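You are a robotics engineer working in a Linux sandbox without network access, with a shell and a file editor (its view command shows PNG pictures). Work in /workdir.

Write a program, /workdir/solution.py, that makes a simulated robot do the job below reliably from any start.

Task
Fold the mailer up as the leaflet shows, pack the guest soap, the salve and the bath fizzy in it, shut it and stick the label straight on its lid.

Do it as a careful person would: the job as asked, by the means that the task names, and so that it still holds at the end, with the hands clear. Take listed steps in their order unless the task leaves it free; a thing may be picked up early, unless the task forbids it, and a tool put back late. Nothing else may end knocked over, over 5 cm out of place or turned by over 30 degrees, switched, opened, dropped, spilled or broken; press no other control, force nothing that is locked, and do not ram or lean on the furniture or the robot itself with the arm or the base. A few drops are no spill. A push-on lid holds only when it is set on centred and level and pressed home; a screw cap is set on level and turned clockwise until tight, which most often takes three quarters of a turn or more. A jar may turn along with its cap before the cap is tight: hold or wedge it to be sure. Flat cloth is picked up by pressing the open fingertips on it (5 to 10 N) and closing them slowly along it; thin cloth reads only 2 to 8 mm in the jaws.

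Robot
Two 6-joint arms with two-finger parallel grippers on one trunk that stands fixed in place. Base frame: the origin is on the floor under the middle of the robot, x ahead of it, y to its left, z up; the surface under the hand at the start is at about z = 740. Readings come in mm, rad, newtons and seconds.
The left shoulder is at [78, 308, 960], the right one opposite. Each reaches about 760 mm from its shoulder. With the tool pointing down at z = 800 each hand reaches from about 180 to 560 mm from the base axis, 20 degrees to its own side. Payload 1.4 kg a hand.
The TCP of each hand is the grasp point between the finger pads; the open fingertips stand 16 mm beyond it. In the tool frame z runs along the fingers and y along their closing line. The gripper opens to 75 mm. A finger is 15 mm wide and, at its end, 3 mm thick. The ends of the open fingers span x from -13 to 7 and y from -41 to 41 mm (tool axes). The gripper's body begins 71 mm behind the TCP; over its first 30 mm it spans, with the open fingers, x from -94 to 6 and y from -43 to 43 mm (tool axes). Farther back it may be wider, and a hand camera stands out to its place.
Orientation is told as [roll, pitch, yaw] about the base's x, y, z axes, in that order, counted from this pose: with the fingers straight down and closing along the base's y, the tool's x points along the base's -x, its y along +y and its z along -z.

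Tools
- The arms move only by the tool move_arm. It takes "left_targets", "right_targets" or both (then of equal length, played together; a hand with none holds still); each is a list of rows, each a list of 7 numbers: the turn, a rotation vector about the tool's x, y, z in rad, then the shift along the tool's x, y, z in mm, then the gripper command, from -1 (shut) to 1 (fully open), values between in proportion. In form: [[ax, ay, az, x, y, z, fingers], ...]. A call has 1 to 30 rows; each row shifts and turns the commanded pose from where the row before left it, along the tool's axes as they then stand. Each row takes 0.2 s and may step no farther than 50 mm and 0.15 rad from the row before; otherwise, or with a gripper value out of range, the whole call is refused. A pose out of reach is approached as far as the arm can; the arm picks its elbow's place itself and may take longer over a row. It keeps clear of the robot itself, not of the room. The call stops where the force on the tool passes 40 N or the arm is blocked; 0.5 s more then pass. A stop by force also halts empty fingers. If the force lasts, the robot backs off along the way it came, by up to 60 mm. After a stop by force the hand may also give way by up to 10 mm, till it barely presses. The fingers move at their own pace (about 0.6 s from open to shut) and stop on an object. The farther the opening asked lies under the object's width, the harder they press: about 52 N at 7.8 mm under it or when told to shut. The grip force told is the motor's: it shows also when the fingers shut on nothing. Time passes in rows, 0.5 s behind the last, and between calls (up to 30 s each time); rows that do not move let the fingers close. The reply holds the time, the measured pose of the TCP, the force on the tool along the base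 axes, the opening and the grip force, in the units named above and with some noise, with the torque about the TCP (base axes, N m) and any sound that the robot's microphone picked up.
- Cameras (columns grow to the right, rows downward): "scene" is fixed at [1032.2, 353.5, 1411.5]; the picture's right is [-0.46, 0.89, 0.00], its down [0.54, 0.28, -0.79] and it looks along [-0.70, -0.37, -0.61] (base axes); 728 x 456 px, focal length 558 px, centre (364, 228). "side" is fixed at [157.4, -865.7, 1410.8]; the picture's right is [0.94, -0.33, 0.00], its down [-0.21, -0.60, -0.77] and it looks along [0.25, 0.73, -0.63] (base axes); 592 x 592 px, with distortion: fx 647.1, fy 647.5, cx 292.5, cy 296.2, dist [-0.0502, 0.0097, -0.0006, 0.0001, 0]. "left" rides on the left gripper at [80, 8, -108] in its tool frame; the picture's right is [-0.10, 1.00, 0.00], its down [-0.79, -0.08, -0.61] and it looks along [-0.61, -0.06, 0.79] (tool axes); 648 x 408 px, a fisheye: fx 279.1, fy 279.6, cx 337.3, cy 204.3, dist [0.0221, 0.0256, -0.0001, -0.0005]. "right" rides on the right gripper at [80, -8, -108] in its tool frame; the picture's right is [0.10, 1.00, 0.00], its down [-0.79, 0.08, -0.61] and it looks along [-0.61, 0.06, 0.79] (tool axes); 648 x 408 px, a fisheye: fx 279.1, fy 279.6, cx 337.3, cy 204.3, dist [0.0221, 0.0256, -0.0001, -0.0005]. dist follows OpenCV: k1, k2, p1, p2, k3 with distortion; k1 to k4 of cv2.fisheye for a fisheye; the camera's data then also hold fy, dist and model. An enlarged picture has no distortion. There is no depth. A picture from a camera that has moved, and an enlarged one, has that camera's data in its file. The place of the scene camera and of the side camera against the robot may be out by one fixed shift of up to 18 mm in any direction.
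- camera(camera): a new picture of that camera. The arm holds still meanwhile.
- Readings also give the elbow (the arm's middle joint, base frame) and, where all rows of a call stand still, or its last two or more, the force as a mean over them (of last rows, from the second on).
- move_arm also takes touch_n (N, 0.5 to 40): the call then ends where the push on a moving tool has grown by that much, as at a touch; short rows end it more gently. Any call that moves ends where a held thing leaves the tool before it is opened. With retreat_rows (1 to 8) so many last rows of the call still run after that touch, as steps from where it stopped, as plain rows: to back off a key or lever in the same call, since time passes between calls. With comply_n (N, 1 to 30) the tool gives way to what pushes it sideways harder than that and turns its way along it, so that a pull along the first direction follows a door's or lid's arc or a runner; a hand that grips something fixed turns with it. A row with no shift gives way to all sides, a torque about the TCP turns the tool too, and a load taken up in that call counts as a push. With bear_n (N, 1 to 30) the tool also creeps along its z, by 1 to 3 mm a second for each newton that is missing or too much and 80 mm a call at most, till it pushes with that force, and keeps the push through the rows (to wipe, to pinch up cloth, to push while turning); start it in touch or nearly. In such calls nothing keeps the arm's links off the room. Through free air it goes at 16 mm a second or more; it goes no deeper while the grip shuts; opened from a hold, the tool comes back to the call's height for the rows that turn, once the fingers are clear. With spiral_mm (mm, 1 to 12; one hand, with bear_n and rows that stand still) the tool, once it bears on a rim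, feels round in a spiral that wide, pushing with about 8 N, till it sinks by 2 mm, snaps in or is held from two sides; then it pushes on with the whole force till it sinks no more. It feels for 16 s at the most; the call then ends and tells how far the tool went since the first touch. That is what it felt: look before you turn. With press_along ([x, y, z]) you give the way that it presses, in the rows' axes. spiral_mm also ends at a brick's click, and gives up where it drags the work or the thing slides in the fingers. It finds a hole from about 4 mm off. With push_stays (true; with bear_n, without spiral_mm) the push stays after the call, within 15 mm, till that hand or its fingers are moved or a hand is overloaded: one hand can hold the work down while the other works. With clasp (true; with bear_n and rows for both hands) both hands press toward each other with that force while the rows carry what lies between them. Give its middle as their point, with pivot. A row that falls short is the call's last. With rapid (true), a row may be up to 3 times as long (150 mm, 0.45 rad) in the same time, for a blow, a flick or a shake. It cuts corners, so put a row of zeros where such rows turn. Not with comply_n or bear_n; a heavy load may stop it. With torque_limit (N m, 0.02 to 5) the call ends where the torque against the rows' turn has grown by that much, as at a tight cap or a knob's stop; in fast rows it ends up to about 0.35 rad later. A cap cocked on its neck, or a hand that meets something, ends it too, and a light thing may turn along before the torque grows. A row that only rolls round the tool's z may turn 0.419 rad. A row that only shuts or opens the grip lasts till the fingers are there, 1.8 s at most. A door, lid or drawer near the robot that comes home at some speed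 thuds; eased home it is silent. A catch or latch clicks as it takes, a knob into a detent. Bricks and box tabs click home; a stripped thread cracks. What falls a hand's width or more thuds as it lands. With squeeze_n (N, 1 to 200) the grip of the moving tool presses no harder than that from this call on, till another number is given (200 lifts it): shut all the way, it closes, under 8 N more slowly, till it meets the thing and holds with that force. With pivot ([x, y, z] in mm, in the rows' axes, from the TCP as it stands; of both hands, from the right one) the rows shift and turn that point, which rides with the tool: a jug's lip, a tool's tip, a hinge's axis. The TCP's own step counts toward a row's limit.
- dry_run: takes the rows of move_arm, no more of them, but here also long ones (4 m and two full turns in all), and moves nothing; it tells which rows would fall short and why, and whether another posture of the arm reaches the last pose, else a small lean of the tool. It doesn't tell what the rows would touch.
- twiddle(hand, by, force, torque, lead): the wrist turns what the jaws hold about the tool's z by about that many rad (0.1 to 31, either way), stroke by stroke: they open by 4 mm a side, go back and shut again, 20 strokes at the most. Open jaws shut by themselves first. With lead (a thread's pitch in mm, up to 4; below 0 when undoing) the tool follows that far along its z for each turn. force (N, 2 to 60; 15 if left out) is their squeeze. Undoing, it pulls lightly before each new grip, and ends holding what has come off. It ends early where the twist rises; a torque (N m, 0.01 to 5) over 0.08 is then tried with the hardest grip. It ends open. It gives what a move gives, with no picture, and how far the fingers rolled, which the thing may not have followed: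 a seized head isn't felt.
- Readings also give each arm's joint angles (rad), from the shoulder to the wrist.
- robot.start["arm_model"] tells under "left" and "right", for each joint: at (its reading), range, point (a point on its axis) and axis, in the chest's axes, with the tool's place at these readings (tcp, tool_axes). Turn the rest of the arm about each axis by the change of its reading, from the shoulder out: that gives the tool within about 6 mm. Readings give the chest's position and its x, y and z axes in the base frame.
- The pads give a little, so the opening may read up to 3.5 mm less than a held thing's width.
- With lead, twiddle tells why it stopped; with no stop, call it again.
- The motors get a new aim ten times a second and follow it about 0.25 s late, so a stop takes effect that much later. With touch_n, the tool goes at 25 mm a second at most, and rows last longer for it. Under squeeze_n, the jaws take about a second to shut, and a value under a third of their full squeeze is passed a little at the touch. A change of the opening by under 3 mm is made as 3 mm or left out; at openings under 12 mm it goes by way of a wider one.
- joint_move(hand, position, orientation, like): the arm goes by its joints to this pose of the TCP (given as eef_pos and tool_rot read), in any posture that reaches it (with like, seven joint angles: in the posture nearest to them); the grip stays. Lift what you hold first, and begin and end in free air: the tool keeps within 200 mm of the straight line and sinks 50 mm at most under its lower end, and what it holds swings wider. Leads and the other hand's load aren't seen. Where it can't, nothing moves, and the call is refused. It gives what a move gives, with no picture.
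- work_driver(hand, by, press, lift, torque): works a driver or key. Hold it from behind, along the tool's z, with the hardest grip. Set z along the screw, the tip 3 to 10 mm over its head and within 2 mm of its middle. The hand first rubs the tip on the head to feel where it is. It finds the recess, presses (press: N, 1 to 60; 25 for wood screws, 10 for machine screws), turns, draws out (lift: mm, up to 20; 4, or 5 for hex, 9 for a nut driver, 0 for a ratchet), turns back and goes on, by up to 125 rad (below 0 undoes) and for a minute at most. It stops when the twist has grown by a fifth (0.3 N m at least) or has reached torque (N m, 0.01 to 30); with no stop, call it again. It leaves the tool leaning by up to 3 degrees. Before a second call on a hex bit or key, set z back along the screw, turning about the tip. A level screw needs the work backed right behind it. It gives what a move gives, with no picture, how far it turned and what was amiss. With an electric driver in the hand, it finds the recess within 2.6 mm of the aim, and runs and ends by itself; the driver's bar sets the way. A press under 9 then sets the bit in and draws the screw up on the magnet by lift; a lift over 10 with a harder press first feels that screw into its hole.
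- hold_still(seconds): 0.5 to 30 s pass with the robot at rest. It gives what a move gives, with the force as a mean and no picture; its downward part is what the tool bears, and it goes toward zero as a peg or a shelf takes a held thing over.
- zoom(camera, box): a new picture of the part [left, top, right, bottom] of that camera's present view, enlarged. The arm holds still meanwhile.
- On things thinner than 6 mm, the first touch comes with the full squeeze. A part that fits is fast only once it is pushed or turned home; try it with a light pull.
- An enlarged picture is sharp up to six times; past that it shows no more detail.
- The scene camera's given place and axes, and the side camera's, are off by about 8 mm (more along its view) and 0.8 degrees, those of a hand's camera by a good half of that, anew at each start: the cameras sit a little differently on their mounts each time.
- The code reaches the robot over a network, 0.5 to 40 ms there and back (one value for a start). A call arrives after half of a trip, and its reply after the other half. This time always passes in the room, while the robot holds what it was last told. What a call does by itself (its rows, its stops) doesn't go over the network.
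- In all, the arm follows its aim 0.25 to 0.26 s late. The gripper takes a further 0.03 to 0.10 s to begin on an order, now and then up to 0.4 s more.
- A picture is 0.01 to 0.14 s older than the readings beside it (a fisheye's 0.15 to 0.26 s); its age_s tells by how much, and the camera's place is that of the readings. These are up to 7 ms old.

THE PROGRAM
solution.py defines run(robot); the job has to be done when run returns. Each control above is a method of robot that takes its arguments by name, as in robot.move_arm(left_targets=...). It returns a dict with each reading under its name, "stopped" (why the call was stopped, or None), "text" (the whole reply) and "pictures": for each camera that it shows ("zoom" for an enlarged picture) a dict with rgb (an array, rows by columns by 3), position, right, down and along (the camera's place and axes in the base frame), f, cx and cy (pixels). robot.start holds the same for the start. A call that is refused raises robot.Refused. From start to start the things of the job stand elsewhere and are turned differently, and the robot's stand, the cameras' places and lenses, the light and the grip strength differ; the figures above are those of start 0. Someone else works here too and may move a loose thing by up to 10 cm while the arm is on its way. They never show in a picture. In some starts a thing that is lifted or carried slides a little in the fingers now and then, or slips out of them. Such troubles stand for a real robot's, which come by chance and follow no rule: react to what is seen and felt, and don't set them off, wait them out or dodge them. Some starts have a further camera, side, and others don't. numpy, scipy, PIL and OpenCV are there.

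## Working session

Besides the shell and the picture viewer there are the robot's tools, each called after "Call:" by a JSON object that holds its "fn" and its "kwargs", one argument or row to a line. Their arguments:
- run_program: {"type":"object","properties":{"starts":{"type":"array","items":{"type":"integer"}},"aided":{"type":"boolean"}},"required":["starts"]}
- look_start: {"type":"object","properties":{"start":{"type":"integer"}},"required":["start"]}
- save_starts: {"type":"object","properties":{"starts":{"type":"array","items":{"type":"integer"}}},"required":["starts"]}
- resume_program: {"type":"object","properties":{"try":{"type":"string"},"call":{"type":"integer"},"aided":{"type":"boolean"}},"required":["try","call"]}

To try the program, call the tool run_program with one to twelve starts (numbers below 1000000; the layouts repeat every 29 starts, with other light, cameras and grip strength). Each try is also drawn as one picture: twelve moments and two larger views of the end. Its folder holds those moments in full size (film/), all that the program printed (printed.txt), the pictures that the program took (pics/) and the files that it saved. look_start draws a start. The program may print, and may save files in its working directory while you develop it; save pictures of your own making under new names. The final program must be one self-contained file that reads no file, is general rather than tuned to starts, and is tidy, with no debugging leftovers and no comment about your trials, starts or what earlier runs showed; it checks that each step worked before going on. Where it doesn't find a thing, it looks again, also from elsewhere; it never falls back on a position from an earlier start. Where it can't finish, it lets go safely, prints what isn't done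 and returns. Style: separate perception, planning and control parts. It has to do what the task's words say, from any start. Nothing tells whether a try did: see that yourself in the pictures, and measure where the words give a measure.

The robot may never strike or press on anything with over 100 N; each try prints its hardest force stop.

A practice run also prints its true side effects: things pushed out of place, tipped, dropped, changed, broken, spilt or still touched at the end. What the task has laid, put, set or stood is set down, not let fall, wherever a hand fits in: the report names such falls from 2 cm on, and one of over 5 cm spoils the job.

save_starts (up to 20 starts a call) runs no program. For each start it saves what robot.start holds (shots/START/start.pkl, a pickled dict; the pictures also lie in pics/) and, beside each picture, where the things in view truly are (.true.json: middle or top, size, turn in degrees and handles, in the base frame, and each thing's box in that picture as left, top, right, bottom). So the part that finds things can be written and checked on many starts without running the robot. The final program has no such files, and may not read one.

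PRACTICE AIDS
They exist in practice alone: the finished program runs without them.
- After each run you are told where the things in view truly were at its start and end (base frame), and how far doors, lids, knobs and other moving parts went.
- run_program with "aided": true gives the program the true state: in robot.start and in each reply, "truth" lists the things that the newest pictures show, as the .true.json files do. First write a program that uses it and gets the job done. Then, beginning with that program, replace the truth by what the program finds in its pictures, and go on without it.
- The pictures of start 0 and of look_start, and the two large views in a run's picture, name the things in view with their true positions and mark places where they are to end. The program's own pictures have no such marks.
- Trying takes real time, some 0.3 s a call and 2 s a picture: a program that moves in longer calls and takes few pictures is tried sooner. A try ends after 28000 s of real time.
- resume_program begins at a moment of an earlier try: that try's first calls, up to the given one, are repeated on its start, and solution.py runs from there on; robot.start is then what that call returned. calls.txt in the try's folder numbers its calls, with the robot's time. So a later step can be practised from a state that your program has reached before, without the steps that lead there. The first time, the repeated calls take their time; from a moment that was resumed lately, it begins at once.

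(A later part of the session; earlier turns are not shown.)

Call:
{"fn": "run_program", "kwargs": {
  "starts": [205,208,234,236,213,189,196,201,232,198,191,193],
  "aided": true
}}

```text
start 205: the program ran to its end; ended at 1016 s after 665 calls; force stops 0; side effects: none; picture: runs/119_start205/film.png
truly, at the start (base frame, mm): mailer middle [387.0, -167.0, 741.0], turned -59.0 degrees; guest soap middle [347.0, 208.0, 757.0], turned 61.0 degrees; mailer inside top [390.0, -165.0, 743.0], turned -59.0 degrees; salve middle [388.0, 142.0, 756.0], turned 53.0 degrees; bath fizzy middle [463.0, 173.0, 756.0], turned -122.0 degrees; label middle [478.0, -509.0, 815.0], turned -128.0 degrees; gift order tray middle [393.0, 178.0, 747.0], turned 58.0 degrees; mailer left inner wall middle [287.0, -3.0, 741.0], turned to 0.0 degrees (shut 90.0, open 0.0); mailer left wall top middle [303.0, -30.0, 741.0], turned to 0.0 degrees (shut 90.0, open 0.0); mailer left back ear middle [396.0, -21.0, 741.0], turned to 0.0 degrees (shut 90.0, open 0.0); mailer left outer wall middle [320.0, -58.0, 741.0], turned to -0.0 degrees (shut 90.0, open 0.0); mailer left lid wing middle [476.0, 14.0, 741.0], turned to 0.0 degrees (shut 90.0, open 0.0); mailer front wall middle [314.0, -211.0, 741.0], turned to 0.0 degrees (shut 90.0, open 0.0); mailer left front ear middle [252.0, -108.0, 741.0], turned to -0.0 degrees (shut 90.0, open 0.0); mailer right front ear middle [377.0, -313.0, 741.0], turned to -0.0 degrees (shut 90.0, open 0.0); mailer right outer wall middle [453.0, -276.0, 741.0], turned to -0.0 degrees (shut 90.0, open 0.0)
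truly, at the end (base frame, mm): mailer middle [389.0, -73.0, 741.0], turned -85.0 degrees; label middle [392.0, -97.0, 799.0], turned -84.0 degrees; mailer right wall top middle [396.0, -168.0, 800.0], turned to 82.2 degrees (shut 90.0, open 0.0); body lotion bottle middle [317.0, 514.0, 842.0], turned 1.0 degrees; mailer right outer wall middle [396.0, -171.0, 771.0], turned to 89.6 degrees (shut 90.0, open 0.0); mailer right lid wing middle [396.0, -159.0, 776.0], turned to 90.2 degrees (shut 90.0, open 0.0); mailer right inner wall middle [396.0, -164.0, 772.0], turned to 97.0 degrees (shut 90.0, open 0.0); body lotion bottle middle [199.0, 516.0, 842.0], turned 0.0 degrees; gift order tray middle [394.0, 178.0, 747.0], turned 58.0 degrees; body lotion bottle middle [434.0, 511.0, 842.0], turned -2.0 degrees; body lotion bottle middle [260.0, 556.0, 842.0], turned 7.0 degrees; body wash bottle middle [435.0, 522.0, 1155.0], turned 0.0 degrees; body lotion bottle middle [377.0, 556.0, 842.0], turned 4.0 degrees; mailer lid middle [389.0, -73.0, 797.0], turned to 91.1 degrees (shut 90.0, open 0.0); mailer front wall middle [332.0, -77.0, 770.0], turned to 89.1 degrees (shut 90.0, open 0.0); mailer tuck flap middle [335.0, -77.0, 769.0], turned to 88.5 degrees (shut 90.0, open 0.0)
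truly, parts that move: mailer left inner wall turns from 90 (shut) to 0 (open) degrees: 0 at the start, -0.6 to 108.8 on the way, 97.1 at the end; mailer left wall top turns from 90 (shut) to 0 (open) degrees: 0 at the start, -1.1 to 99.3 on the way, 82.1 at the end; mailer left back ear turns from 90 (shut) to 0 (open) degrees: 0 at the start, 0 to 129.4 on the way, 89.5 at the end; mailer left outer wall turns from 90 (shut) to 0 (open) degrees: -0 at the start, -3.5 to 90.4 on the way, 89.6 at the end; mailer left lid wing turns from 90 (shut) to 0 (open) degrees: 0 at the start, 0 to 166.7 on the way, 89.1 at the end; mailer front wall turns from 90 (shut) to 0 (open) degrees: 0 at the start, 0 to 95.7 on the way, 89.1 at the end; mailer left front ear turns from 90 (shut) to 0 (open) degrees: -0 at the start, -0 to 142.2 on the way, 89.5 at the end; mailer right front ear turns from 90 (shut) to 0 (open) degrees: -0 at the start, -0 to 159.9 on the way, 89.5 at the end

start 208: the program ran to its end; ended at 993 s after 654 calls; force stops 0; side effects: none; picture: runs/119_start208/film.png
truly, at the start (base frame, mm): mailer middle [437.0, -54.0, 741.0], turned -107.0 degrees; guest soap middle [399.0, 266.0, 757.0], turned 135.0 degrees; mailer inside top [441.0, -55.0, 743.0], turned -107.0 degrees; salve middle [473.0, 288.0, 756.0], turned 127.0 degrees; bath fizzy middle [464.0, 368.0, 756.0], turned -48.0 degrees; label middle [568.0, -396.0, 815.0], turned -124.0 degrees; mailer left front ear middle [391.0, 85.0, 741.0], turned to -0.0 degrees (shut 90.0, open 0.0); mailer left inner wall middle [492.0, 130.0, 741.0], turned to 0.0 degrees (shut 90.0, open 0.0); mailer left wall top middle [483.0, 99.0, 741.0], turned to 0.0 degrees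 (shut 90.0, open 0.0); mailer left outer wall middle [474.0, 68.0, 741.0], turned to -0.0 degrees (shut 90.0, open 0.0); gift order tray middle [440.0, 303.0, 747.0], turned 132.0 degrees; mailer front wall middle [356.0, -29.0, 741.0], turned to 0.0 degrees (shut 90.0, open 0.0); mailer right inner wall middle [383.0, -237.0, 741.0], turned to 0.0 degrees (shut 90.0, open 0.0); mailer left back ear middle [552.0, 37.0, 741.0], turned to 0.0 degrees (shut 90.0, open 0.0); mailer right wall top middle [392.0, -207.0, 741.0], turned to 0.0 degrees (shut 90.0, open 0.0); mailer back wall middle [520.0, -78.0, 741.0], turned to -0.0 degrees (shut 90.0, open 0.0)
truly, at the end (base frame, mm): mailer middle [375.0, -7.0, 741.0], turned -92.0 degrees; label middle [378.0, -27.0, 799.0], turned -91.0 degrees; mailer right wall top middle [371.0, -102.0, 800.0], turned to 81.9 degrees (shut 90.0, open 0.0); gift order tray middle [440.0, 302.0, 747.0], turned 132.0 degrees; mailer right outer wall middle [371.0, -105.0, 771.0], turned to 89.6 degrees (shut 90.0, open 0.0); mailer left wall top middle [379.0, 89.0, 800.0], turned to 80.4 degrees (shut 90.0, open 0.0); mailer right inner wall middle [371.0, -98.0, 772.0], turned to 97.3 degrees (shut 90.0, open 0.0); mailer right lid wing middle [372.0, -93.0, 776.0], turned to 91.7 degrees (shut 90.0, open 0.0); mailer left front ear middle [347.0, 90.0, 770.0], turned to 89.5 degrees (shut 90.0, open 0.0); mailer left outer wall middle [379.0, 92.0, 771.0], turned to 89.6 degrees (shut 90.0, open 0.0); mailer left inner wall middle [379.0, 85.0, 772.0], turned to 98.8 degrees (shut 90.0, open 0.0); mailer left lid wing middle [379.0, 80.0, 776.0], turned to 90.5 degrees (shut 90.0, open 0.0); body lotion bottle middle [249.0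, 616.0, 842.0], turned 0.0 degrees; body wash bottle middle [249.0, 617.0, 1155.0], turned 3.0 degrees; body lotion bottle middle [367.0, 614.0, 842.0], turned 1.0 degrees; mailer lid middle [375.0, -7.0, 797.0], turned to 91.1 degrees (shut 90.0, open 0.0)
truly, parts that move: mailer left front ear turns from 90 (shut) to 0 (open) degrees: -0 at the start, -0 to 146.2 on the way, 89.5 at the end; mailer left inner wall turns from 90 (shut) to 0 (open) degrees: 0 at the start, -1.3 to 110 on the way, 98.8 at the end; mailer left wall top turns from 90 (shut) to 0 (open) degrees: 0 at the start, -1.9 to 98.7 on the way, 80.4 at the end; mailer left outer wall turns from 90 (shut) to 0 (open) degrees: -0 at the start, -5.5 to 90.3 on the way, 89.6 at the end; mailer front wall turns from 90 (shut) to 0 (open) degrees: 0 at the start, 0 to 97.3 on the way, 89.2 at the end; mailer right inner wall turns from 90 (shut) to 0 (open) degrees: 0 at the start, -1.3 to 110.2 on the way, 97.3 at the end; mailer left back ear turns from 90 (shut) to 0 (open) degrees: 0 at the start, -0.1 to 130 on the way, 89.5 at the end; mailer right wall top turns from 90 (shut) to 0 (open) degrees: 0 at the start, -1.9 to 98.6 on the way, 81.9 at the end

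start 234: the program ran to its end; ended at 985 s after 657 calls; force stops 0; side effects: none; picture: runs/119_start234/film.png
truly, at the start (base frame, mm): mailer middle [387.0, -167.0, 741.0], turned -59.0 degrees; guest soap middle [347.0, 208.0, 757.0], turned 61.0 degrees; mailer inside top [390.0, -165.0, 743.0], turned -59.0 degrees; salve middle [388.0, 142.0, 756.0], turned 53.0 degrees; bath fizzy middle [463.0, 173.0, 756.0], turned -122.0 degrees; label middle [478.0, -509.0, 815.0], turned -128.0 degrees; mailer front wall middle [314.0, -211.0, 741.0], turned to 0.0 degrees (shut 90.0, open 0.0); mailer right front ear middle [377.0, -313.0, 741.0], turned to -0.0 degrees (shut 90.0, open 0.0); mailer right outer wall middle [453.0, -276.0, 741.0], turned to -0.0 degrees (shut 90.0, open 0.0); mailer back wall middle [460.0, -122.0, 741.0], turned to -0.0 degrees (shut 90.0, open 0.0); mailer right wall top middle [470.0, -303.0, 741.0], turned to 0.0 degrees (shut 90.0, open 0.0); mailer left inner wall middle [287.0, -3.0, 741.0], turned to 0.0 degrees (shut 90.0, open 0.0); mailer left front ear middle [252.0, -108.0, 741.0], turned to -0.0 degrees (shut 90.0, open 0.0); mailer right back ear middle [521.0, -225.0, 741.0], turned to 0.0 degrees (shut 90.0, open 0.0); mailer left wall top middle [303.0, -30.0, 741.0], turned to 0.0 degrees (shut 90.0, open 0.0); mailer left outer wall middle [320.0, -58.0, 741.0], turned to -0.0 degrees (shut 90.0, open 0.0)
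truly, at the end (base frame, mm): mailer middle [382.0, -75.0, 741.0], turned -86.0 degrees; label middle [382.0, -100.0, 799.0], turned -85.0 degrees; mailer right wall top middle [389.0, -170.0, 800.0], turned to 81.1 degrees (shut 90.0, open 0.0); mailer right front ear middle [357.0, -172.0, 770.0], turned to 89.5 degrees (shut 90.0, open 0.0); body lotion bottle middle [317.0, 514.0, 842.0], turned 1.0 degrees; mailer right outer wall middle [389.0, -173.0, 771.0], turned to 89.6 degrees (shut 90.0, open 0.0); mailer right lid wing middle [389.0, -161.0, 776.0], turned to 90.9 degrees (shut 90.0, open 0.0); mailer right inner wall middle [389.0, -166.0, 772.0], turned to 98.1 degrees (shut 90.0, open 0.0); body lotion bottle middle [199.0, 516.0, 842.0], turned 0.0 degrees; gift order tray middle [393.0, 178.0, 747.0], turned 58.0 degrees; body lotion bottle middle [434.0, 511.0, 842.0], turned -2.0 degrees; body lotion bottle middle [260.0, 556.0, 842.0], turned 7.0 degrees; body wash bottle middle [435.0, 522.0, 1155.0], turned 0.0 degrees; body lotion bottle middle [377.0, 556.0, 842.0], turned 4.0 degrees; mailer lid middle [382.0, -75.0, 797.0], turned to 91.1 degrees (shut 90.0, open 0.0); mailer front wall middle [325.0, -79.0, 770.0], turned to 89.1 degrees (shut 90.0, open 0.0)
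truly, parts that move: mailer front wall turns from 90 (shut) to 0 (open) degrees: 0 at the start, 0 to 96.8 on the way, 89.1 at the end; mailer right front ear turns from 90 (shut) to 0 (open) degrees: -0 at the start, -0 to 157.9 on the way, 89.5 at the end; mailer right outer wall turns from 90 (shut) to 0 (open) degrees: -0 at the start, -6.4 to 90.4 on the way, 89.6 at the end; mailer back wall turns from 90 (shut) to 0 (open) degrees: -0 at the start, -0 to 91.3 on the way, 91.3 at the end; mailer right wall top turns from 90 (shut) to 0 (open) degrees: 0 at the start, -1.8 to 96.5 on the way, 81.1 at the end; mailer left inner wall turns from 90 (shut) to 0 (open) degrees: 0 at the start, -0.8 to 108.1 on the way, 98.2 at the end; mailer left front ear turns from 90 (shut) to 0 (open) degrees: -0 at the start, -0 to 142.8 on the way, 89.5 at the end; mailer right back ear turns from 90 (shut) to 0 (open) degrees: 0 at the start, 0 to 135.6 on the way, 89.5 at the end

start 236: the program ran to its end; ended at 943 s after 613 calls; force stops 0; side effects: none; picture: runs/119_start236/film.png
truly, at the start (base frame, mm): mailer middle [323.0, -90.0, 741.0], turned -118.0 degrees; guest soap middle [416.0, 209.0, 757.0], turned 154.0 degrees; mailer inside top [326.0, -92.0, 743.0], turned -118.0 degrees; salve middle [478.0, 255.0, 756.0], turned 146.0 degrees; bath fizzy middle [443.0, 328.0, 756.0], turned -29.0 degrees; label middle [447.0, -443.0, 815.0], turned -106.0 degrees; body lotion bottle middle [199.0, 566.0, 842.0], turned 0.0 degrees; body lotion bottle middle [317.0, 564.0, 842.0], turned 1.0 degrees; body lotion bottle middle [260.0, 606.0, 842.0], turned 7.0 degrees; body wash bottle middle [199.0, 567.0, 1155.0], turned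 3.0 degrees; body wash bottle middle [318.0, 568.0, 1155.0], turned -3.0 degrees; body lotion bottle middle [377.0, 606.0, 842.0], turned 4.0 degrees; mailer back wall middle [398.0, -130.0, 741.0], turned to -0.0 degrees (shut 90.0, open 0.0); mailer front wall middle [248.0, -50.0, 741.0], turned to 0.0 degrees (shut 90.0, open 0.0); body lotion bottle middle [82.0, 561.0, 842.0], turned 1.0 degrees; body wash bottle middle [259.0, 613.0, 1155.0], turned -1.0 degrees
truly, at the end (base frame, mm): mailer middle [376.0, 0.0, 741.0], turned -96.0 degrees; label middle [378.0, -24.0, 799.0], turned -96.0 degrees; gift order tray middle [442.0, 257.0, 747.0], turned 151.0 degrees; mailer left wall top middle [386.0, 94.0, 800.0], turned to 80.4 degrees (shut 90.0, open 0.0); mailer right wall top middle [366.0, -95.0, 800.0], turned to 81.3 degrees (shut 90.0, open 0.0); mailer left front ear middle [355.0, 98.0, 770.0], turned to 89.5 degrees (shut 90.0, open 0.0); mailer left outer wall middle [387.0, 98.0, 771.0], turned to 89.6 degrees (shut 90.0, open 0.0); body lotion bottle middle [317.0, 564.0, 842.0], turned 1.0 degrees; mailer left inner wall middle [386.0, 91.0, 772.0], turned to 98.8 degrees (shut 90.0, open 0.0); mailer left lid wing middle [386.0, 86.0, 776.0], turned to 90.1 degrees (shut 90.0, open 0.0); mailer right outer wall middle [365.0, -98.0, 771.0], turned to 89.6 degrees (shut 90.0, open 0.0); body wash bottle middle [318.0, 568.0, 1155.0], turned -3.0 degrees; label feeder middle [483.0, -454.0, 777.0], turned -106.0 degrees; mailer right inner wall middle [366.0, -91.0, 772.0], turned to 97.9 degrees (shut 90.0, open 0.0); mailer right lid wing middle [367.0, -86.0, 776.0], turned to 91.0 degrees (shut 90.0, open 0.0); body lotion bottle middle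 [199.0, 566.0, 842.0], turned 0.0 degrees
truly, parts that move: mailer back wall turns from 90 (shut) to 0 (open) degrees: -0 at the start, -0 to 91.3 on the way, 91.3 at the end; mailer front wall turns from 90 (shut) to 0 (open) degrees: 0 at the start, 0 to 90.9 on the way, 89.2 at the end; mailer right inner wall turns from 90 (shut) to 0 (open) degrees: 0 at the start, -1 to 109.3 on the way, 97.9 at the end; mailer right back ear turns from 90 (shut) to 0 (open) degrees: 0 at the start, 0 to 141.2 on the way, 89.5 at the end; mailer right wall top turns from 90 (shut) to 0 (open) degrees: 0 at the start, -1.5 to 95.6 on the way, 81.3 at the end; mailer right outer wall turns from 90 (shut) to 0 (open) degrees: -0 at the start, -5.6 to 90.4 on the way, 89.6 at the end; mailer right lid wing turns from 90 (shut) to 0 (open) degrees: 0 at the start, -13.6 to 165.7 on the way, 91 at the end; mailer right front ear turns from 90 (shut) to 0 (open) degrees: -0 at the start, -0 to 159.5 on the way, 89.5 at the end

start 213: the program ran to its end; ended at 913 s after 630 calls; force stops 0; side effects: none; picture: runs/119_start213/film.png
truly, at the start (base frame, mm): mailer middle [268.0, -75.0, 741.0], turned -61.0 degrees; guest soap middle [346.0, 281.0, 757.0], turned 123.0 degrees; mailer inside top [271.0, -73.0, 743.0], turned -61.0 degrees; salve middle [423.0, 288.0, 756.0], turned 115.0 degrees; bath fizzy middle [430.0, 369.0, 756.0], turned -60.0 degrees; label middle [373.0, -353.0, 815.0], turned -110.0 degrees; gift order tray middle [393.0, 309.0, 747.0], turned 120.0 degrees; mailer left lid wing middle [365.0, 102.0, 741.0], turned to 0.0 degrees (shut 90.0, open 0.0); mailer left back ear middle [284.0, 70.0, 741.0], turned to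 0.0 degrees (shut 90.0, open 0.0); mailer front wall middle [193.0, -116.0, 741.0], turned to 0.0 degrees (shut 90.0, open 0.0); mailer back wall middle [343.0, -34.0, 741.0], turned to -0.0 degrees (shut 90.0, open 0.0); mailer left outer wall middle [206.0, 36.0, 741.0], turned to -0.0 degrees (shut 90.0, open 0.0); mailer right outer wall middle [329.0, -187.0, 741.0], turned to -0.0 degrees (shut 90.0, open 0.0); mailer left front ear middle [136.0, -11.0, 741.0], turned to -0.0 degrees (shut 90.0, open 0.0); mailer right front ear middle [252.0, -221.0, 741.0], turned to -0.0 degrees (shut 90.0, open 0.0); mailer left inner wall middle [175.0, 93.0, 741.0], turned to 0.0 degrees (shut 90.0, open 0.0)
truly, at the end (base frame, mm): mailer middle [324.0, 9.0, 741.0], turned -122.0 degrees; guest soap middle [330.0, 5.0, 755.0], turned 150.0 degrees; mailer inside top [327.0, 6.0, 743.0], turned -122.0 degrees; salve middle [361.0, 53.0, 754.0], turned 6.0 degrees; bath fizzy middle [306.0, -41.0, 754.0], turned -179.0 degrees; label middle [373.0, -353.0, 815.0], turned -110.0 degrees; label feeder middle [409.0, -366.0, 777.0], turned -110.0 degrees; gift order tray middle [392.0, 314.0, 747.0], turned 120.0 degrees; mailer right lid wing middle [275.0, -63.0, 813.0], turned to 90.2 degrees (shut 90.0, open 0.0); mailer right wall top middle [273.0, -72.0, 800.0], turned to 81.3 degrees (shut 90.0, open 0.0); mailer tuck flap middle [281.0, 35.0, 882.0], turned to -20.6 degrees (shut 90.0, open 0.0); mailer left lid wing middle [367.0, 82.0, 813.0], turned to 94.1 degrees (shut 90.0, open 0.0); mailer left wall top middle [375.0, 89.0, 800.0], turned to 80.5 degrees (shut 90.0, open 0.0); mailer right back ear middle [299.0, -88.0, 769.0], turned to 89.5 degrees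 (shut 90.0, open 0.0); mailer left front ear middle [348.0, 106.0, 769.0], turned to 89.5 degrees (shut 90.0, open 0.0); mailer right outer wall middle [271.0, -75.0, 771.0], turned to 89.6 degrees (shut 90.0, open 0.0)
truly, parts that move: mailer left lid wing turns from 90 (shut) to 0 (open) degrees: 0 at the start, 0 to 168.5 on the way, 94.1 at the end; mailer left back ear turns from 90 (shut) to 0 (open) degrees: 0 at the start, 0 to 128 on the way, 89.5 at the end; mailer front wall turns from 90 (shut) to 0 (open) degrees: 0 at the start, 0 to 98.6 on the way, 89.7 at the end; mailer back wall turns from 90 (shut) to 0 (open) degrees: -0 at the start, -0 to 91.3 on the way, 91.3 at the end; mailer left outer wall turns from 90 (shut) to 0 (open) degrees: -0 at the start, -6 to 90.4 on the way, 89.6 at the end; mailer right outer wall turns from 90 (shut) to 0 (open) degrees: -0 at the start, -3.8 to 90.4 on the way, 89.6 at the end; mailer left front ear turns from 90 (shut) to 0 (open) degrees: -0 at the start, -1.4 to 140.7 on the way, 89.5 at the end; mailer right front ear turns from 90 (shut) to 0 (open) degrees: -0 at the start, -0 to 158 on the way, 89.5 at the end

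start 189: the program ran to its end; ended at 1040 s after 674 calls; force stops 0; side effects: none; picture: runs/119_start189/film.png
truly, at the start (base frame, mm): mailer middle [287.0, -198.0, 741.0], turned -57.0 degrees; guest soap middle [476.0, 254.0, 757.0], turned 7.0 degrees; mailer inside top [291.0, -196.0, 743.0], turned -57.0 degrees; salve middle [449.0, 182.0, 756.0], turned -1.0 degrees; bath fizzy middle [518.0, 140.0, 756.0], turned -176.0 degrees; label middle [448.0, -500.0, 815.0], turned -82.0 degrees; body wash bottle middle [268.0, 568.0, 1155.0], turned -3.0 degrees; body wash bottle middle [385.0, 572.0, 1155.0], turned 0.0 degrees; mailer back wall middle [359.0, -151.0, 741.0], turned to -0.0 degrees (shut 90.0, open 0.0); body wash bottle middle [326.0, 613.0, 1155.0], turned 7.0 degrees; body wash bottle middle [149.0, 567.0, 1155.0], turned 3.0 degrees; body lotion bottle middle [267.0, 564.0, 842.0], turned 1.0 degrees; mailer right outer wall middle [358.0, -304.0, 741.0], turned to -0.0 degrees (shut 90.0, open 0.0); body wash bottle middle [209.0, 613.0, 1155.0], turned -1.0 degrees; mailer right back ear middle [424.0, -252.0, 741.0], turned to 0.0 degrees (shut 90.0, open 0.0); mailer front wall middle [216.0, -245.0, 741.0], turned to 0.0 degrees (shut 90.0, open 0.0)
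truly, at the end (base frame, mm): mailer middle [389.0, -39.0, 741.0], turned -84.0 degrees; label middle [386.0, -59.0, 799.0], turned -84.0 degrees; mailer right wall top middle [399.0, -133.0, 800.0], turned to 81.0 degrees (shut 90.0, open 0.0); mailer right front ear middle [367.0, -137.0, 770.0], turned to 89.5 degrees (shut 90.0, open 0.0); mailer right outer wall middle [399.0, -137.0, 771.0], turned to 89.6 degrees (shut 90.0, open 0.0); mailer right inner wall middle [399.0, -130.0, 772.0], turned to 98.2 degrees (shut 90.0, open 0.0); mailer right lid wing middle [398.0, -125.0, 776.0], turned to 90.5 degrees (shut 90.0, open 0.0); body lotion bottle middle [267.0, 564.0, 842.0], turned 1.0 degrees; body wash bottle middle [268.0, 568.0, 1155.0], turned -3.0 degrees; body lotion bottle middle [384.0, 561.0, 842.0], turned -2.0 degrees; gift order tray middle [481.0, 199.0, 747.0], turned 4.0 degrees; mailer left wall top middle [380.0, 56.0, 800.0], turned to 80.3 degrees (shut 90.0, open 0.0); body wash bottle middle [385.0, 572.0, 1155.0], turned 0.0 degrees; mailer left outer wall middle [380.0, 59.0, 771.0], turned to 89.6 degrees (shut 90.0, open 0.0); mailer left inner wall middle [380.0, 52.0, 772.0], turned to 98.9 degrees (shut 90.0, open 0.0); label feeder middle [486.0, -494.0, 777.0], turned -82.0 degrees
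truly, parts that move: mailer back wall turns from 90 (shut) to 0 (open) degrees: -0 at the start, -0 to 91.5 on the way, 91.3 at the end; mailer right outer wall turns from 90 (shut) to 0 (open) degrees: -0 at the start, -4.9 to 90.4 on the way, 89.6 at the end; mailer right back ear turns from 90 (shut) to 0 (open) degrees: 0 at the start, 0 to 133.6 on the way, 89.5 at the end; mailer front wall turns from 90 (shut) to 0 (open) degrees: 0 at the start, 0 to 96.6 on the way, 89.2 at the end; mailer right front ear turns from 90 (shut) to 0 (open) degrees: -0 at the start, -0 to 159.5 on the way, 89.5 at the end; mailer right wall top turns from 90 (shut) to 0 (open) degrees: 0 at the start, -1.5 to 97.9 on the way, 81 at the end; mailer right inner wall turns from 90 (shut) to 0 (open) degrees: 0 at the start, -1 to 108 on the way, 98.2 at the end; mailer left back ear turns from 90 (shut) to 0 (open) degrees: 0 at the start, 0 to 139.6 on the way, 89.5 at the end

start 196: the program ran to its end; ended at 970 s after 619 calls; force stops 0; side effects: none; picture: runs/119_start196/film.png
truly, at the start (base frame, mm): mailer middle [371.0, -163.0, 741.0], turned -90.0 degrees; guest soap middle [388.0, 293.0, 757.0], turned 50.0 degrees; mailer inside top [375.0, -163.0, 743.0], turned -90.0 degrees; salve middle [417.0, 221.0, 756.0], turned 42.0 degrees; bath fizzy middle [496.0, 237.0, 756.0], turned -133.0 degrees; label middle [454.0, -401.0, 815.0], turned -117.0 degrees; mailer front wall middle [286.0, -162.0, 741.0], turned to 0.0 degrees (shut 90.0, open 0.0); mailer left front ear middle [287.0, -42.0, 741.0], turned to -0.0 degrees (shut 90.0, open 0.0); body lotion bottle middle [317.0, 614.0, 842.0], turned 1.0 degrees; mailer left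 outer wall middle [372.0, -35.0, 741.0], turned to -0.0 degrees (shut 90.0, open 0.0); body wash bottle middle [318.0, 618.0, 1155.0], turned -3.0 degrees; body wash bottle middle [199.0, 617.0, 1155.0], turned 3.0 degrees; body lotion bottle middle [199.0, 616.0, 842.0], turned 0.0 degrees; mailer left wall top middle [372.0, -3.0, 741.0], turned to 0.0 degrees (shut 90.0, open 0.0); mailer back wall middle [457.0, -163.0, 741.0], turned to -0.0 degrees (shut 90.0, open 0.0); body lotion bottle middle [260.0, 656.0, 842.0], turned 7.0 degrees
truly, at the end (base frame, mm): mailer middle [381.0, -13.0, 741.0], turned -88.0 degrees; label middle [384.0, -35.0, 799.0], turned -87.0 degrees; gift order tray middle [429.0, 256.0, 747.0], turned 47.0 degrees; mailer right wall top middle [384.0, -108.0, 800.0], turned to 81.9 degrees (shut 90.0, open 0.0); mailer right outer wall middle [384.0, -111.0, 771.0], turned to 89.6 degrees (shut 90.0, open 0.0); mailer right inner wall middle [384.0, -104.0, 772.0], turned to 97.3 degrees (shut 90.0, open 0.0); mailer right lid wing middle [384.0, -99.0, 776.0], turned to 90.5 degrees (shut 90.0, open 0.0); label feeder middle [488.0, -418.0, 777.0], turned -117.0 degrees; mailer left wall top middle [378.0, 83.0, 800.0], turned to 80.6 degrees (shut 90.0, open 0.0); mailer left front ear middle [346.0, 82.0, 770.0], turned to 89.5 degrees (shut 90.0, open 0.0); mailer left outer wall middle [378.0, 86.0, 771.0], turned to 89.6 degrees (shut 90.0, open 0.0); mailer left inner wall middle [378.0, 79.0, 772.0], turned to 98.6 degrees (shut 90.0, open 0.0); mailer left lid wing middle [379.0, 75.0, 776.0], turned to 89.0 degrees (shut 90.0, open 0.0); body lotion bottle middle [317.0, 614.0, 842.0], turned 1.0 degrees; body wash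 bottle middle [318.0, 618.0, 1155.0], turned -3.0 degrees; body lotion bottle middle [199.0, 616.0, 842.0], turned 0.0 degrees
truly, parts that move: mailer front wall turns from 90 (shut) to 0 (open) degrees: 0 at the start, 0 to 96.8 on the way, 89.1 at the end; mailer left front ear turns from 90 (shut) to 0 (open) degrees: -0 at the start, -0 to 143.6 on the way, 89.5 at the end; mailer left outer wall turns from 90 (shut) to 0 (open) degrees: -0 at the start, -5.9 to 90.4 on the way, 89.6 at the end; mailer left wall top turns from 90 (shut) to 0 (open) degrees: 0 at the start, -2 to 99.2 on the way, 80.6 at the end; mailer back wall turns from 90 (shut) to 0 (open) degrees: -0 at the start, -0 to 91.3 on the way, 91.3 at the end; mailer right front ear turns from 90 (shut) to 0 (open) degrees: -0 at the start, -0 to 159.9 on the way, 89.5 at the end; mailer right wall top turns from 90 (shut) to 0 (open) degrees: 0 at the start, -2.3 to 99 on the way, 81.9 at the end; mailer right outer wall turns from 90 (shut) to 0 (open) degrees: -0 at the start, -7.4 to 90.4 on the way, 89.6 at the end

start 201: the program ran to its end; ended at 977 s after 640 calls; force stops 0; side effects: none; picture: runs/119_start201/film.png
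truly, at the start (base frame, mm): mailer middle [368.0, -212.0, 741.0], turned -87.0 degrees; guest soap middle [357.0, 272.0, 757.0], turned 20.0 degrees; mailer inside top [372.0, -212.0, 743.0], turned -87.0 degrees; salve middle [346.0, 196.0, 756.0], turned 12.0 degrees; bath fizzy middle [422.0, 169.0, 756.0], turned -163.0 degrees; label middle [473.0, -470.0, 815.0], turned -103.0 degrees; mailer front wall middle [283.0, -217.0, 741.0], turned to 0.0 degrees (shut 90.0, open 0.0); mailer left outer wall middle [361.0, -85.0, 741.0], turned to -0.0 degrees (shut 90.0, open 0.0); mailer back wall middle [454.0, -207.0, 741.0], turned to -0.0 degrees (shut 90.0, open 0.0); mailer left front ear middle [278.0, -97.0, 741.0], turned to -0.0 degrees (shut 90.0, open 0.0); mailer left inner wall middle [358.0, -21.0, 741.0], turned to 0.0 degrees (shut 90.0, open 0.0); mailer left wall top middle [360.0, -52.0, 741.0], turned to 0.0 degrees (shut 90.0, open 0.0); mailer left back ear middle [446.0, -88.0, 741.0], turned to 0.0 degrees (shut 90.0, open 0.0); mailer right outer wall middle [375.0, -339.0, 741.0], turned to -0.0 degrees (shut 90.0, open 0.0); mailer right front ear middle [291.0, -336.0, 741.0], turned to -0.0 degrees (shut 90.0, open 0.0); mailer right back ear middle [459.0, -327.0, 741.0], turned to 0.0 degrees (shut 90.0, open 0.0)
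truly, at the end (base frame, mm): mailer middle [385.0, -27.0, 741.0], turned -89.0 degrees; label middle [385.0, -51.0, 799.0], turned -89.0 degrees; gift order tray middle [373.0, 219.0, 747.0], turned 17.0 degrees; mailer right wall top middle [387.0, -122.0, 800.0], turned to 80.5 degrees (shut 90.0, open 0.0); mailer right front ear middle [355.0, -123.0, 770.0], turned to 89.5 degrees (shut 90.0, open 0.0); mailer right outer wall middle [387.0, -126.0, 771.0], turned to 89.6 degrees (shut 90.0, open 0.0); mailer right inner wall middle [387.0, -119.0, 772.0], turned to 98.7 degrees (shut 90.0, open 0.0); mailer right lid wing middle [387.0, -114.0, 776.0], turned to 90.6 degrees (shut 90.0, open 0.0); body lotion bottle middle [317.0, 564.0, 842.0], turned 1.0 degrees; body wash bottle middle [318.0, 568.0, 1155.0], turned -3.0 degrees; body lotion bottle middle [199.0, 566.0, 842.0], turned 0.0 degrees; mailer left wall top middle [383.0, 68.0, 800.0], turned to 81.0 degrees (shut 90.0, open 0.0); body lotion bottle middle [434.0, 561.0, 842.0], turned -2.0 degrees; mailer left outer wall middle [383.0, 71.0, 771.0], turned to 89.6 degrees (shut 90.0, open 0.0); mailer left inner wall middle [383.0, 64.0, 772.0], turned to 98.2 degrees (shut 90.0, open 0.0); mailer left lid wing middle [383.0, 60.0, 776.0], turned to 89.0 degrees (shut 90.0, open 0.0)
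truly, parts that move: mailer front wall turns from 90 (shut) to 0 (open) degrees: 0 at the start, 0 to 96.6 on the way, 89.1 at the end; mailer left outer wall turns from 90 (shut) to 0 (open) degrees: -0 at the start, -4.8 to 90.4 on the way, 89.6 at the end; mailer back wall turns from 90 (shut) to 0 (open) degrees: -0 at the start, -0.1 to 91.3 on the way, 91.3 at the end; mailer left front ear turns from 90 (shut) to 0 (open) degrees: -0 at the start, -0 to 145.9 on the way, 89.5 at the end; mailer left inner wall turns from 90 (shut) to 0 (open) degrees: 0 at the start, -1 to 109 on the way, 98.2 at the end; mailer left wall top turns from 90 (shut) to 0 (open) degrees: 0 at the start, -1.5 to 99.2 on the way, 81 at the end; mailer left back ear turns from 90 (shut) to 0 (open) degrees: 0 at the start, 0 to 128.9 on the way, 89.5 at the end; mailer right outer wall turns from 90 (shut) to 0 (open) degrees: -0 at the start, -5.4 to 90.4 on the way, 89.6 at the end

start 232: the program ran to its end; ended at 959 s after 637 calls; force stops 0; side effects: none; picture: runs/119_start232/film.png
truly, at the start (base frame, mm): mailer middle [312.0, -195.0, 741.0], turned -70.0 degrees; guest soap middle [507.0, 251.0, 757.0], turned 5.0 degrees; mailer inside top [316.0, -193.0, 743.0], turned -70.0 degrees; salve middle [477.0, 180.0, 756.0], turned -3.0 degrees; bath fizzy middle [545.0, 135.0, 756.0], turned -178.0 degrees; label middle [348.0, -520.0, 815.0], turned -123.0 degrees; body lotion bottle middle [267.0, 564.0, 842.0], turned 1.0 degrees; mailer right outer wall middle [355.0, -315.0, 741.0], turned to -0.0 degrees (shut 90.0, open 0.0); body wash bottle middle [268.0, 568.0, 1155.0], turned -3.0 degrees; mailer back wall middle [393.0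, -166.0, 741.0], turned to -0.0 degrees (shut 90.0, open 0.0); mailer right back ear middle [432.0, -279.0, 741.0], turned to 0.0 degrees (shut 90.0, open 0.0); body lotion bottle middle [384.0, 561.0, 842.0], turned -2.0 degrees; mailer right wall top middle [366.0, -345.0, 741.0], turned to 0.0 degrees (shut 90.0, open 0.0); mailer front wall middle [232.0, -223.0, 741.0], turned to 0.0 degrees (shut 90.0, open 0.0); mailer right front ear middle [273.0, -336.0, 741.0], turned to -0.0 degrees (shut 90.0, open 0.0); body lotion bottle middle [327.0, 606.0, 842.0], turned 4.0 degrees
truly, at the end (base frame, mm): mailer middle [382.0, -39.0, 741.0], turned -91.0 degrees; label middle [375.0, -63.0, 799.0], turned -87.0 degrees; mailer right wall top middle [381.0, -134.0, 800.0], turned to 81.3 degrees (shut 90.0, open 0.0); mailer right front ear middle [349.0, -134.0, 770.0], turned to 89.5 degrees (shut 90.0, open 0.0); mailer right outer wall middle [381.0, -138.0, 771.0], turned to 89.6 degrees (shut 90.0, open 0.0); mailer right inner wall middle [381.0, -130.0, 772.0], turned to 97.9 degrees (shut 90.0, open 0.0); mailer right lid wing middle [381.0, -125.0, 776.0], turned to 91.5 degrees (shut 90.0, open 0.0); body lotion bottle middle [267.0, 564.0, 842.0], turned 1.0 degrees; body wash bottle middle [268.0, 568.0, 1155.0], turned -3.0 degrees; body lotion bottle middle [384.0, 561.0, 842.0], turned -2.0 degrees; mailer left wall top middle [383.0, 56.0, 800.0], turned to 81.5 degrees (shut 90.0, open 0.0); label feeder middle [380.0, -541.0, 777.0], turned -123.0 degrees; mailer lid middle [382.0, -39.0, 797.0], turned to 91.1 degrees (shut 90.0, open 0.0); gift order tray middle [510.0, 196.0, 747.0], turned 2.0 degrees; body lotion bottle middle [327.0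, 606.0, 842.0], turned 4.0 degrees; mailer left front ear middle [351.0, 56.0, 770.0], turned to 89.5 degrees (shut 90.0, open 0.0)
truly, parts that move: mailer right outer wall turns from 90 (shut) to 0 (open) degrees: -0 at the start, -5.2 to 90.4 on the way, 89.6 at the end; mailer back wall turns from 90 (shut) to 0 (open) degrees: -0 at the start, -0 to 91.3 on the way, 91.3 at the end; mailer right back ear turns from 90 (shut) to 0 (open) degrees: 0 at the start, 0 to 134.2 on the way, 89.5 at the end; mailer right wall top turns from 90 (shut) to 0 (open) degrees: 0 at the start, -1.5 to 99 on the way, 81.3 at the end; mailer front wall turns from 90 (shut) to 0 (open) degrees: 0 at the start, 0 to 89.5 on the way, 89.1 at the end; mailer right front ear turns from 90 (shut) to 0 (open) degrees: -0 at the start, -0 to 154.6 on the way, 89.5 at the end; mailer right inner wall turns from 90 (shut) to 0 (open) degrees: 0 at the start, -1 to 107 on the way, 97.9 at the end; mailer left outer wall turns from 90 (shut) to 0 (open) degrees: -0 at the start, -4.2 to 90.4 on the way, 89.6 at the end

start 198: the program ran to its end; ended at 1012 s after 663 calls; force stops 0; side effects: none; picture: runs/119_start198/film.png
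truly, at the start (base frame, mm): mailer middle [323.0, -138.0, 741.0], turned -111.0 degrees; guest soap middle [468.0, 243.0, 757.0], turned -169.0 degrees; mailer inside top [327.0, -139.0, 743.0], turned -111.0 degrees; salve middle [492.0, 317.0, 756.0], turned -177.0 degrees; bath fizzy middle [420.0, 354.0, 756.0], turned 8.0 degrees; label middle [377.0, -437.0, 815.0], turned -71.0 degrees; mailer back wall middle [403.0, -169.0, 741.0], turned to -0.0 degrees (shut 90.0, open 0.0); body lotion bottle middle [267.0, 614.0, 842.0], turned 1.0 degrees; mailer right back ear middle [359.0, -280.0, 741.0], turned to 0.0 degrees (shut 90.0, open 0.0); body lotion bottle middle [149.0, 616.0, 842.0], turned 0.0 degrees; mailer right outer wall middle [278.0, -257.0, 741.0], turned to -0.0 degrees (shut 90.0, open 0.0); mailer lid middle [481.0, -199.0, 741.0], turned to -0.0 degrees (shut 90.0, open 0.0); body lotion bottle middle [384.0, 611.0, 842.0], turned -2.0 degrees; mailer front wall middle [244.0, -107.0, 741.0], turned to 0.0 degrees (shut 90.0, open 0.0); body lotion bottle middle [210.0, 656.0, 842.0], turned 7.0 degrees; mailer left back ear middle [445.0, -56.0, 741.0], turned to 0.0 degrees (shut 90.0, open 0.0)
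truly, at the end (base frame, mm): mailer middle [407.0, 17.0, 741.0], turned -84.0 degrees; label middle [406.0, -2.0, 799.0], turned -84.0 degrees; label feeder middle [413.0, -425.0, 777.0], turned -71.0 degrees; gift order tray middle [461.0, 297.0, 747.0], turned -172.0 degrees; mailer left wall top middle [397.0, 112.0, 800.0], turned to 80.3 degrees (shut 90.0, open 0.0); mailer left outer wall middle [396.0, 115.0, 771.0], turned to 89.6 degrees (shut 90.0, open 0.0); mailer left inner wall middle [397.0, 108.0, 772.0], turned to 98.9 degrees (shut 90.0, open 0.0); mailer left lid wing middle [398.0, 104.0, 776.0], turned to 89.4 degrees (shut 90.0, open 0.0); mailer right wall top middle [417.0, -78.0, 800.0], turned to 81.6 degrees (shut 90.0, open 0.0); mailer left back ear middle [427.0, 115.0, 769.0], turned to 89.5 degrees (shut 90.0, open 0.0); mailer right outer wall middle [418.0, -81.0, 771.0], turned to 89.6 degrees (shut 90.0, open 0.0); mailer right inner wall middle [417.0, -74.0, 772.0], turned to 97.6 degrees (shut 90.0, open 0.0); mailer right lid wing middle [417.0, -69.0, 776.0], turned to 90.9 degrees (shut 90.0, open 0.0); body lotion bottle middle [267.0, 614.0, 842.0], turned 1.0 degrees; mailer right back ear middle [448.0, -74.0, 769.0], turned to 89.5 degrees (shut 90.0, open 0.0); body lotion bottle middle [384.0, 611.0, 842.0], turned -2.0 degrees
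truly, parts that move: mailer back wall turns from 90 (shut) to 0 (open) degrees: -0 at the start, -0 to 91.3 on the way, 91.3 at the end; mailer right back ear turns from 90 (shut) to 0 (open) degrees: 0 at the start, 0 to 136.1 on the way, 89.5 at the end; mailer right outer wall turns from 90 (shut) to 0 (open) degrees: -0 at the start, -4.5 to 90.4 on the way, 89.6 at the end; mailer lid turns from 90 (shut) to 0 (open) degrees: -0 at the start, -1.3 to 91.2 on the way, 91.1 at the end; mailer front wall turns from 90 (shut) to 0 (open) degrees: 0 at the start, 0 to 89.6 on the way, 89.2 at the end; mailer left back ear turns from 90 (shut) to 0 (open) degrees: 0 at the start, 0 to 132.2 on the way, 89.5 at the end; mailer right wall top turns from 90 (shut) to 0 (open) degrees: 0 at the start, -1.5 to 97.8 on the way, 81.6 at the end; mailer right inner wall turns from 90 (shut) to 0 (open) degrees: 0 at the start, -0.9 to 108.9 on the way, 97.6 at the end

start 191: the program ran to its end; ended at 1090 s after 700 calls; force stops 0; side effects: none; picture: runs/119_start191/film.png
truly, at the start (base frame, mm): mailer middle [214.0, -201.0, 741.0], turned -112.0 degrees; guest soap middle [220.0, 176.0, 757.0], turned 135.0 degrees; mailer inside top [217.0, -203.0, 743.0], turned -112.0 degrees; salve middle [294.0, 199.0, 756.0], turned 127.0 degrees; bath fizzy middle [284.0, 279.0, 756.0], turned -48.0 degrees; label middle [432.0, -520.0, 815.0], turned -56.0 degrees; mailer lid middle [371.0, -265.0, 741.0], turned to -0.0 degrees (shut 90.0, open 0.0); mailer left inner wall middle [285.0, -24.0, 741.0], turned to 0.0 degrees (shut 90.0, open 0.0); mailer back wall middle [293.0, -233.0, 741.0], turned to -0.0 degrees (shut 90.0, open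 0.0); mailer left wall top middle [273.0, -53.0, 741.0], turned to 0.0 degrees (shut 90.0, open 0.0); mailer right lid wing middle [331.0, -366.0, 741.0], turned to 0.0 degrees (shut 90.0, open 0.0); mailer tuck flap middle [445.0, -295.0, 741.0], turned to -0.0 degrees (shut 90.0, open 0.0); mailer left outer wall middle [261.0, -83.0, 741.0], turned to -0.0 degrees (shut 90.0, open 0.0); mailer right back ear middle [247.0, -344.0, 741.0], turned to 0.0 degrees (shut 90.0, open 0.0); mailer left front ear middle [180.0, -59.0, 741.0], turned to -0.0 degrees (shut 90.0, open 0.0); mailer left lid wing middle [412.0, -165.0, 741.0], turned to 0.0 degrees (shut 90.0, open 0.0)
truly, at the end (base frame, mm): mailer middle [409.0, -13.0, 741.0], turned -79.0 degrees; label middle [413.0, -34.0, 799.0], turned -79.0 degrees; gift order tray middle [261.0, 213.0, 747.0], turned 132.0 degrees; mailer right wall top middle [427.0, -106.0, 800.0], turned to 82.2 degrees (shut 90.0, open 0.0); mailer right front ear middle [396.0, -113.0, 770.0], turned to 89.5 degrees (shut 90.0, open 0.0); mailer left wall top middle [390.0, 80.0, 800.0], turned to 82.0 degrees (shut 90.0, open 0.0); body lotion bottle middle [334.0, 561.0, 842.0], turned -2.0 degrees; body lotion bottle middle [217.0, 564.0, 842.0], turned 1.0 degrees; mailer right outer wall middle [428.0, -110.0, 771.0], turned to 89.6 degrees (shut 90.0, open 0.0); mailer right inner wall middle [427.0, -103.0, 772.0], turned to 97.0 degrees (shut 90.0, open 0.0); mailer right lid wing middle [426.0, -98.0, 776.0], turned to 90.4 degrees (shut 90.0, open 0.0); body wash bottle middle [335.0, 572.0, 1155.0], turned 0.0 degrees; mailer left outer wall middle [390.0, 84.0, 771.0], turned to 89.6 degrees (shut 90.0, open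 0.0); body wash bottle middle [218.0, 568.0, 1155.0], turned -3.0 degrees; label feeder middle [463.0, -499.0, 777.0], turned -56.0 degrees; mailer left inner wall middle [391.0, 77.0, 772.0], turned to 97.2 degrees (shut 90.0, open 0.0)
truly, parts that move: mailer lid turns from 90 (shut) to 0 (open) degrees: -0 at the start, -1.5 to 91.2 on the way, 91.1 at the end; mailer left inner wall turns from 90 (shut) to 0 (open) degrees: 0 at the start, -1.2 to 110.5 on the way, 97.2 at the end; mailer back wall turns from 90 (shut) to 0 (open) degrees: -0 at the start, -0 to 91.3 on the way, 91.3 at the end; mailer left wall top turns from 90 (shut) to 0 (open) degrees: 0 at the start, -1.8 to 98.8 on the way, 82 at the end; mailer right lid wing turns from 90 (shut) to 0 (open) degrees: 0 at the start, -12.4 to 161.5 on the way, 90.4 at the end; mailer tuck flap turns from 90 (shut) to 0 (open) degrees: -0 at the start, -0.4 to 154.3 on the way, 88.5 at the end; mailer left outer wall turns from 90 (shut) to 0 (open) degrees: -0 at the start, -6.3 to 90.4 on the way, 89.6 at the end; mailer right back ear turns from 90 (shut) to 0 (open) degrees: 0 at the start, 0 to 138 on the way, 89.5 at the end

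start 193: the program ran to its end; ended at 940 s after 609 calls; force stops 0; side effects: none; picture: runs/119_start193/film.png
truly, at the start (base frame, mm): mailer middle [291.0, -41.0, 741.0], turned -114.0 degrees; guest soap middle [468.0, 233.0, 757.0], turned 118.0 degrees; mailer inside top [295.0, -42.0, 743.0], turned -114.0 degrees; salve middle [546.0, 233.0, 756.0], turned 110.0 degrees; bath fizzy middle [560.0, 312.0, 756.0], turned -65.0 degrees; label middle [415.0, -429.0, 815.0], turned -118.0 degrees; body wash bottle middle [268.0, 618.0, 1155.0], turned -3.0 degrees; body lotion bottle middle [267.0, 614.0, 842.0], turned 1.0 degrees; body wash bottle middle [384.0, 622.0, 1155.0], turned 0.0 degrees; body wash bottle middle [326.0, 663.0, 1155.0], turned 7.0 degrees; body lotion bottle middle [149.0, 616.0, 842.0], turned 0.0 degrees; body lotion bottle middle [383.0, 611.0, 842.0], turned -2.0 degrees; mailer right outer wall middle [239.0, -157.0, 741.0], turned to -0.0 degrees (shut 90.0, open 0.0); body lotion bottle middle [209.0, 656.0, 842.0], turned 7.0 degrees; mailer front wall middle [214.0, -6.0, 741.0], turned to 0.0 degrees (shut 90.0, open 0.0); body lotion bottle middle [326.0, 656.0, 842.0], turned 4.0 degrees
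truly, at the end (base frame, mm): mailer middle [387.0, -24.0, 741.0], turned -90.0 degrees; label middle [390.0, -47.0, 799.0], turned -90.0 degrees; mailer right wall top middle [387.0, -119.0, 800.0], turned to 80.7 degrees (shut 90.0, open 0.0); mailer right front ear middle [355.0, -119.0, 770.0], turned to 89.5 degrees (shut 90.0, open 0.0); label feeder middle [449.0, -446.0, 777.0], turned -118.0 degrees; mailer right outer wall middle [387.0, -122.0, 771.0], turned to 89.6 degrees (shut 90.0, open 0.0); mailer right inner wall middle [387.0, -115.0, 772.0], turned to 98.5 degrees (shut 90.0, open 0.0); mailer right lid wing middle [388.0, -110.0, 776.0], turned to 91.2 degrees (shut 90.0, open 0.0); mailer left wall top middle [387.0, 72.0, 800.0], turned to 80.1 degrees (shut 90.0, open 0.0); mailer left front ear middle [355.0, 71.0, 770.0], turned to 89.5 degrees (shut 90.0, open 0.0); mailer left outer wall middle [387.0, 75.0, 771.0], turned to 89.6 degrees (shut 90.0, open 0.0); gift order tray middle [518.0, 264.0, 747.0], turned 113.0 degrees; mailer left inner wall middle [387.0, 68.0, 772.0], turned to 99.0 degrees (shut 90.0, open 0.0); mailer left lid wing middle [388.0, 64.0, 776.0], turned to 89.0 degrees (shut 90.0, open 0.0); body lotion bottle middle [267.0, 614.0, 842.0], turned 1.0 degrees; mailer lid middle [388.0, -24.0, 797.0], turned to 91.1 degrees (shut 90.0, open 0.0)
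truly, parts that move: mailer right outer wall turns from 90 (shut) to 0 (open) degrees: -0 at the start, -5.9 to 90.4 on the way, 89.6 at the end; mailer front wall turns from 90 (shut) to 0 (open) degrees: 0 at the start, 0 to 97.4 on the way, 89.1 at the end; mailer right inner wall turns from 90 (shut) to 0 (open) degrees: 0 at the start, -1.2 to 109.5 on the way, 98.5 at the end; mailer right back ear turns from 90 (shut) to 0 (open) degrees: 0 at the start, 0 to 133.5 on the way, 89.5 at the end; mailer right wall top turns from 90 (shut) to 0 (open) degrees: 0 at the start, -1.8 to 99.1 on the way, 80.7 at the end; mailer right lid wing turns from 90 (shut) to 0 (open) degrees: 0 at the start, -11.7 to 167.8 on the way, 91.2 at the end; mailer left inner wall turns from 90 (shut) to 0 (open) degrees: 0 at the start, -1.5 to 105.6 on the way, 99 at the end; mailer left front ear turns from 90 (shut) to 0 (open) degrees: -0 at the start, -0.8 to 144.6 on the way, 89.5 at the end
```

```bash
cd /workdir && cp tmp/solution_117.py solution.py; ./sum.sh 119; echo; ./py tmp/b3.py 119 119
```

```text
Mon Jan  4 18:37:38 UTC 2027
191 !![135] left hand out of reach (row 7: the arm would meet the robot's body; short by 4.0 mm and 0.017 rad)
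213 MISHAP press_lid_home the tuck has sprung out of the box
213 MISHAP press_lid_home the tuck has sprung out of the box
213 MISHAP press_lid_home the tuck has sprung out of the box
213 FAILED shut the lid the tuck has sprung out of the box
189 [19.6 -5.1 -0. ]  191 [21.4 -0.1 -0. ]  193 [23.  3.  0.]  196 [22.1  2.2  1. ]  198 [18.8 -3.  -0. ]  201 [24.  -0.4  0. ]  205 [24.2  0.9  1. ]  208 [19.9  3.7  1. ]  232 [24.1 -6.6  4. ]  234 [24.9 -1.7  1. ]  236 [23.7  4.5  0. ]  
119_start193 L 19 r tray place_blank98>pick359 [ 0.  8. -2.]
```

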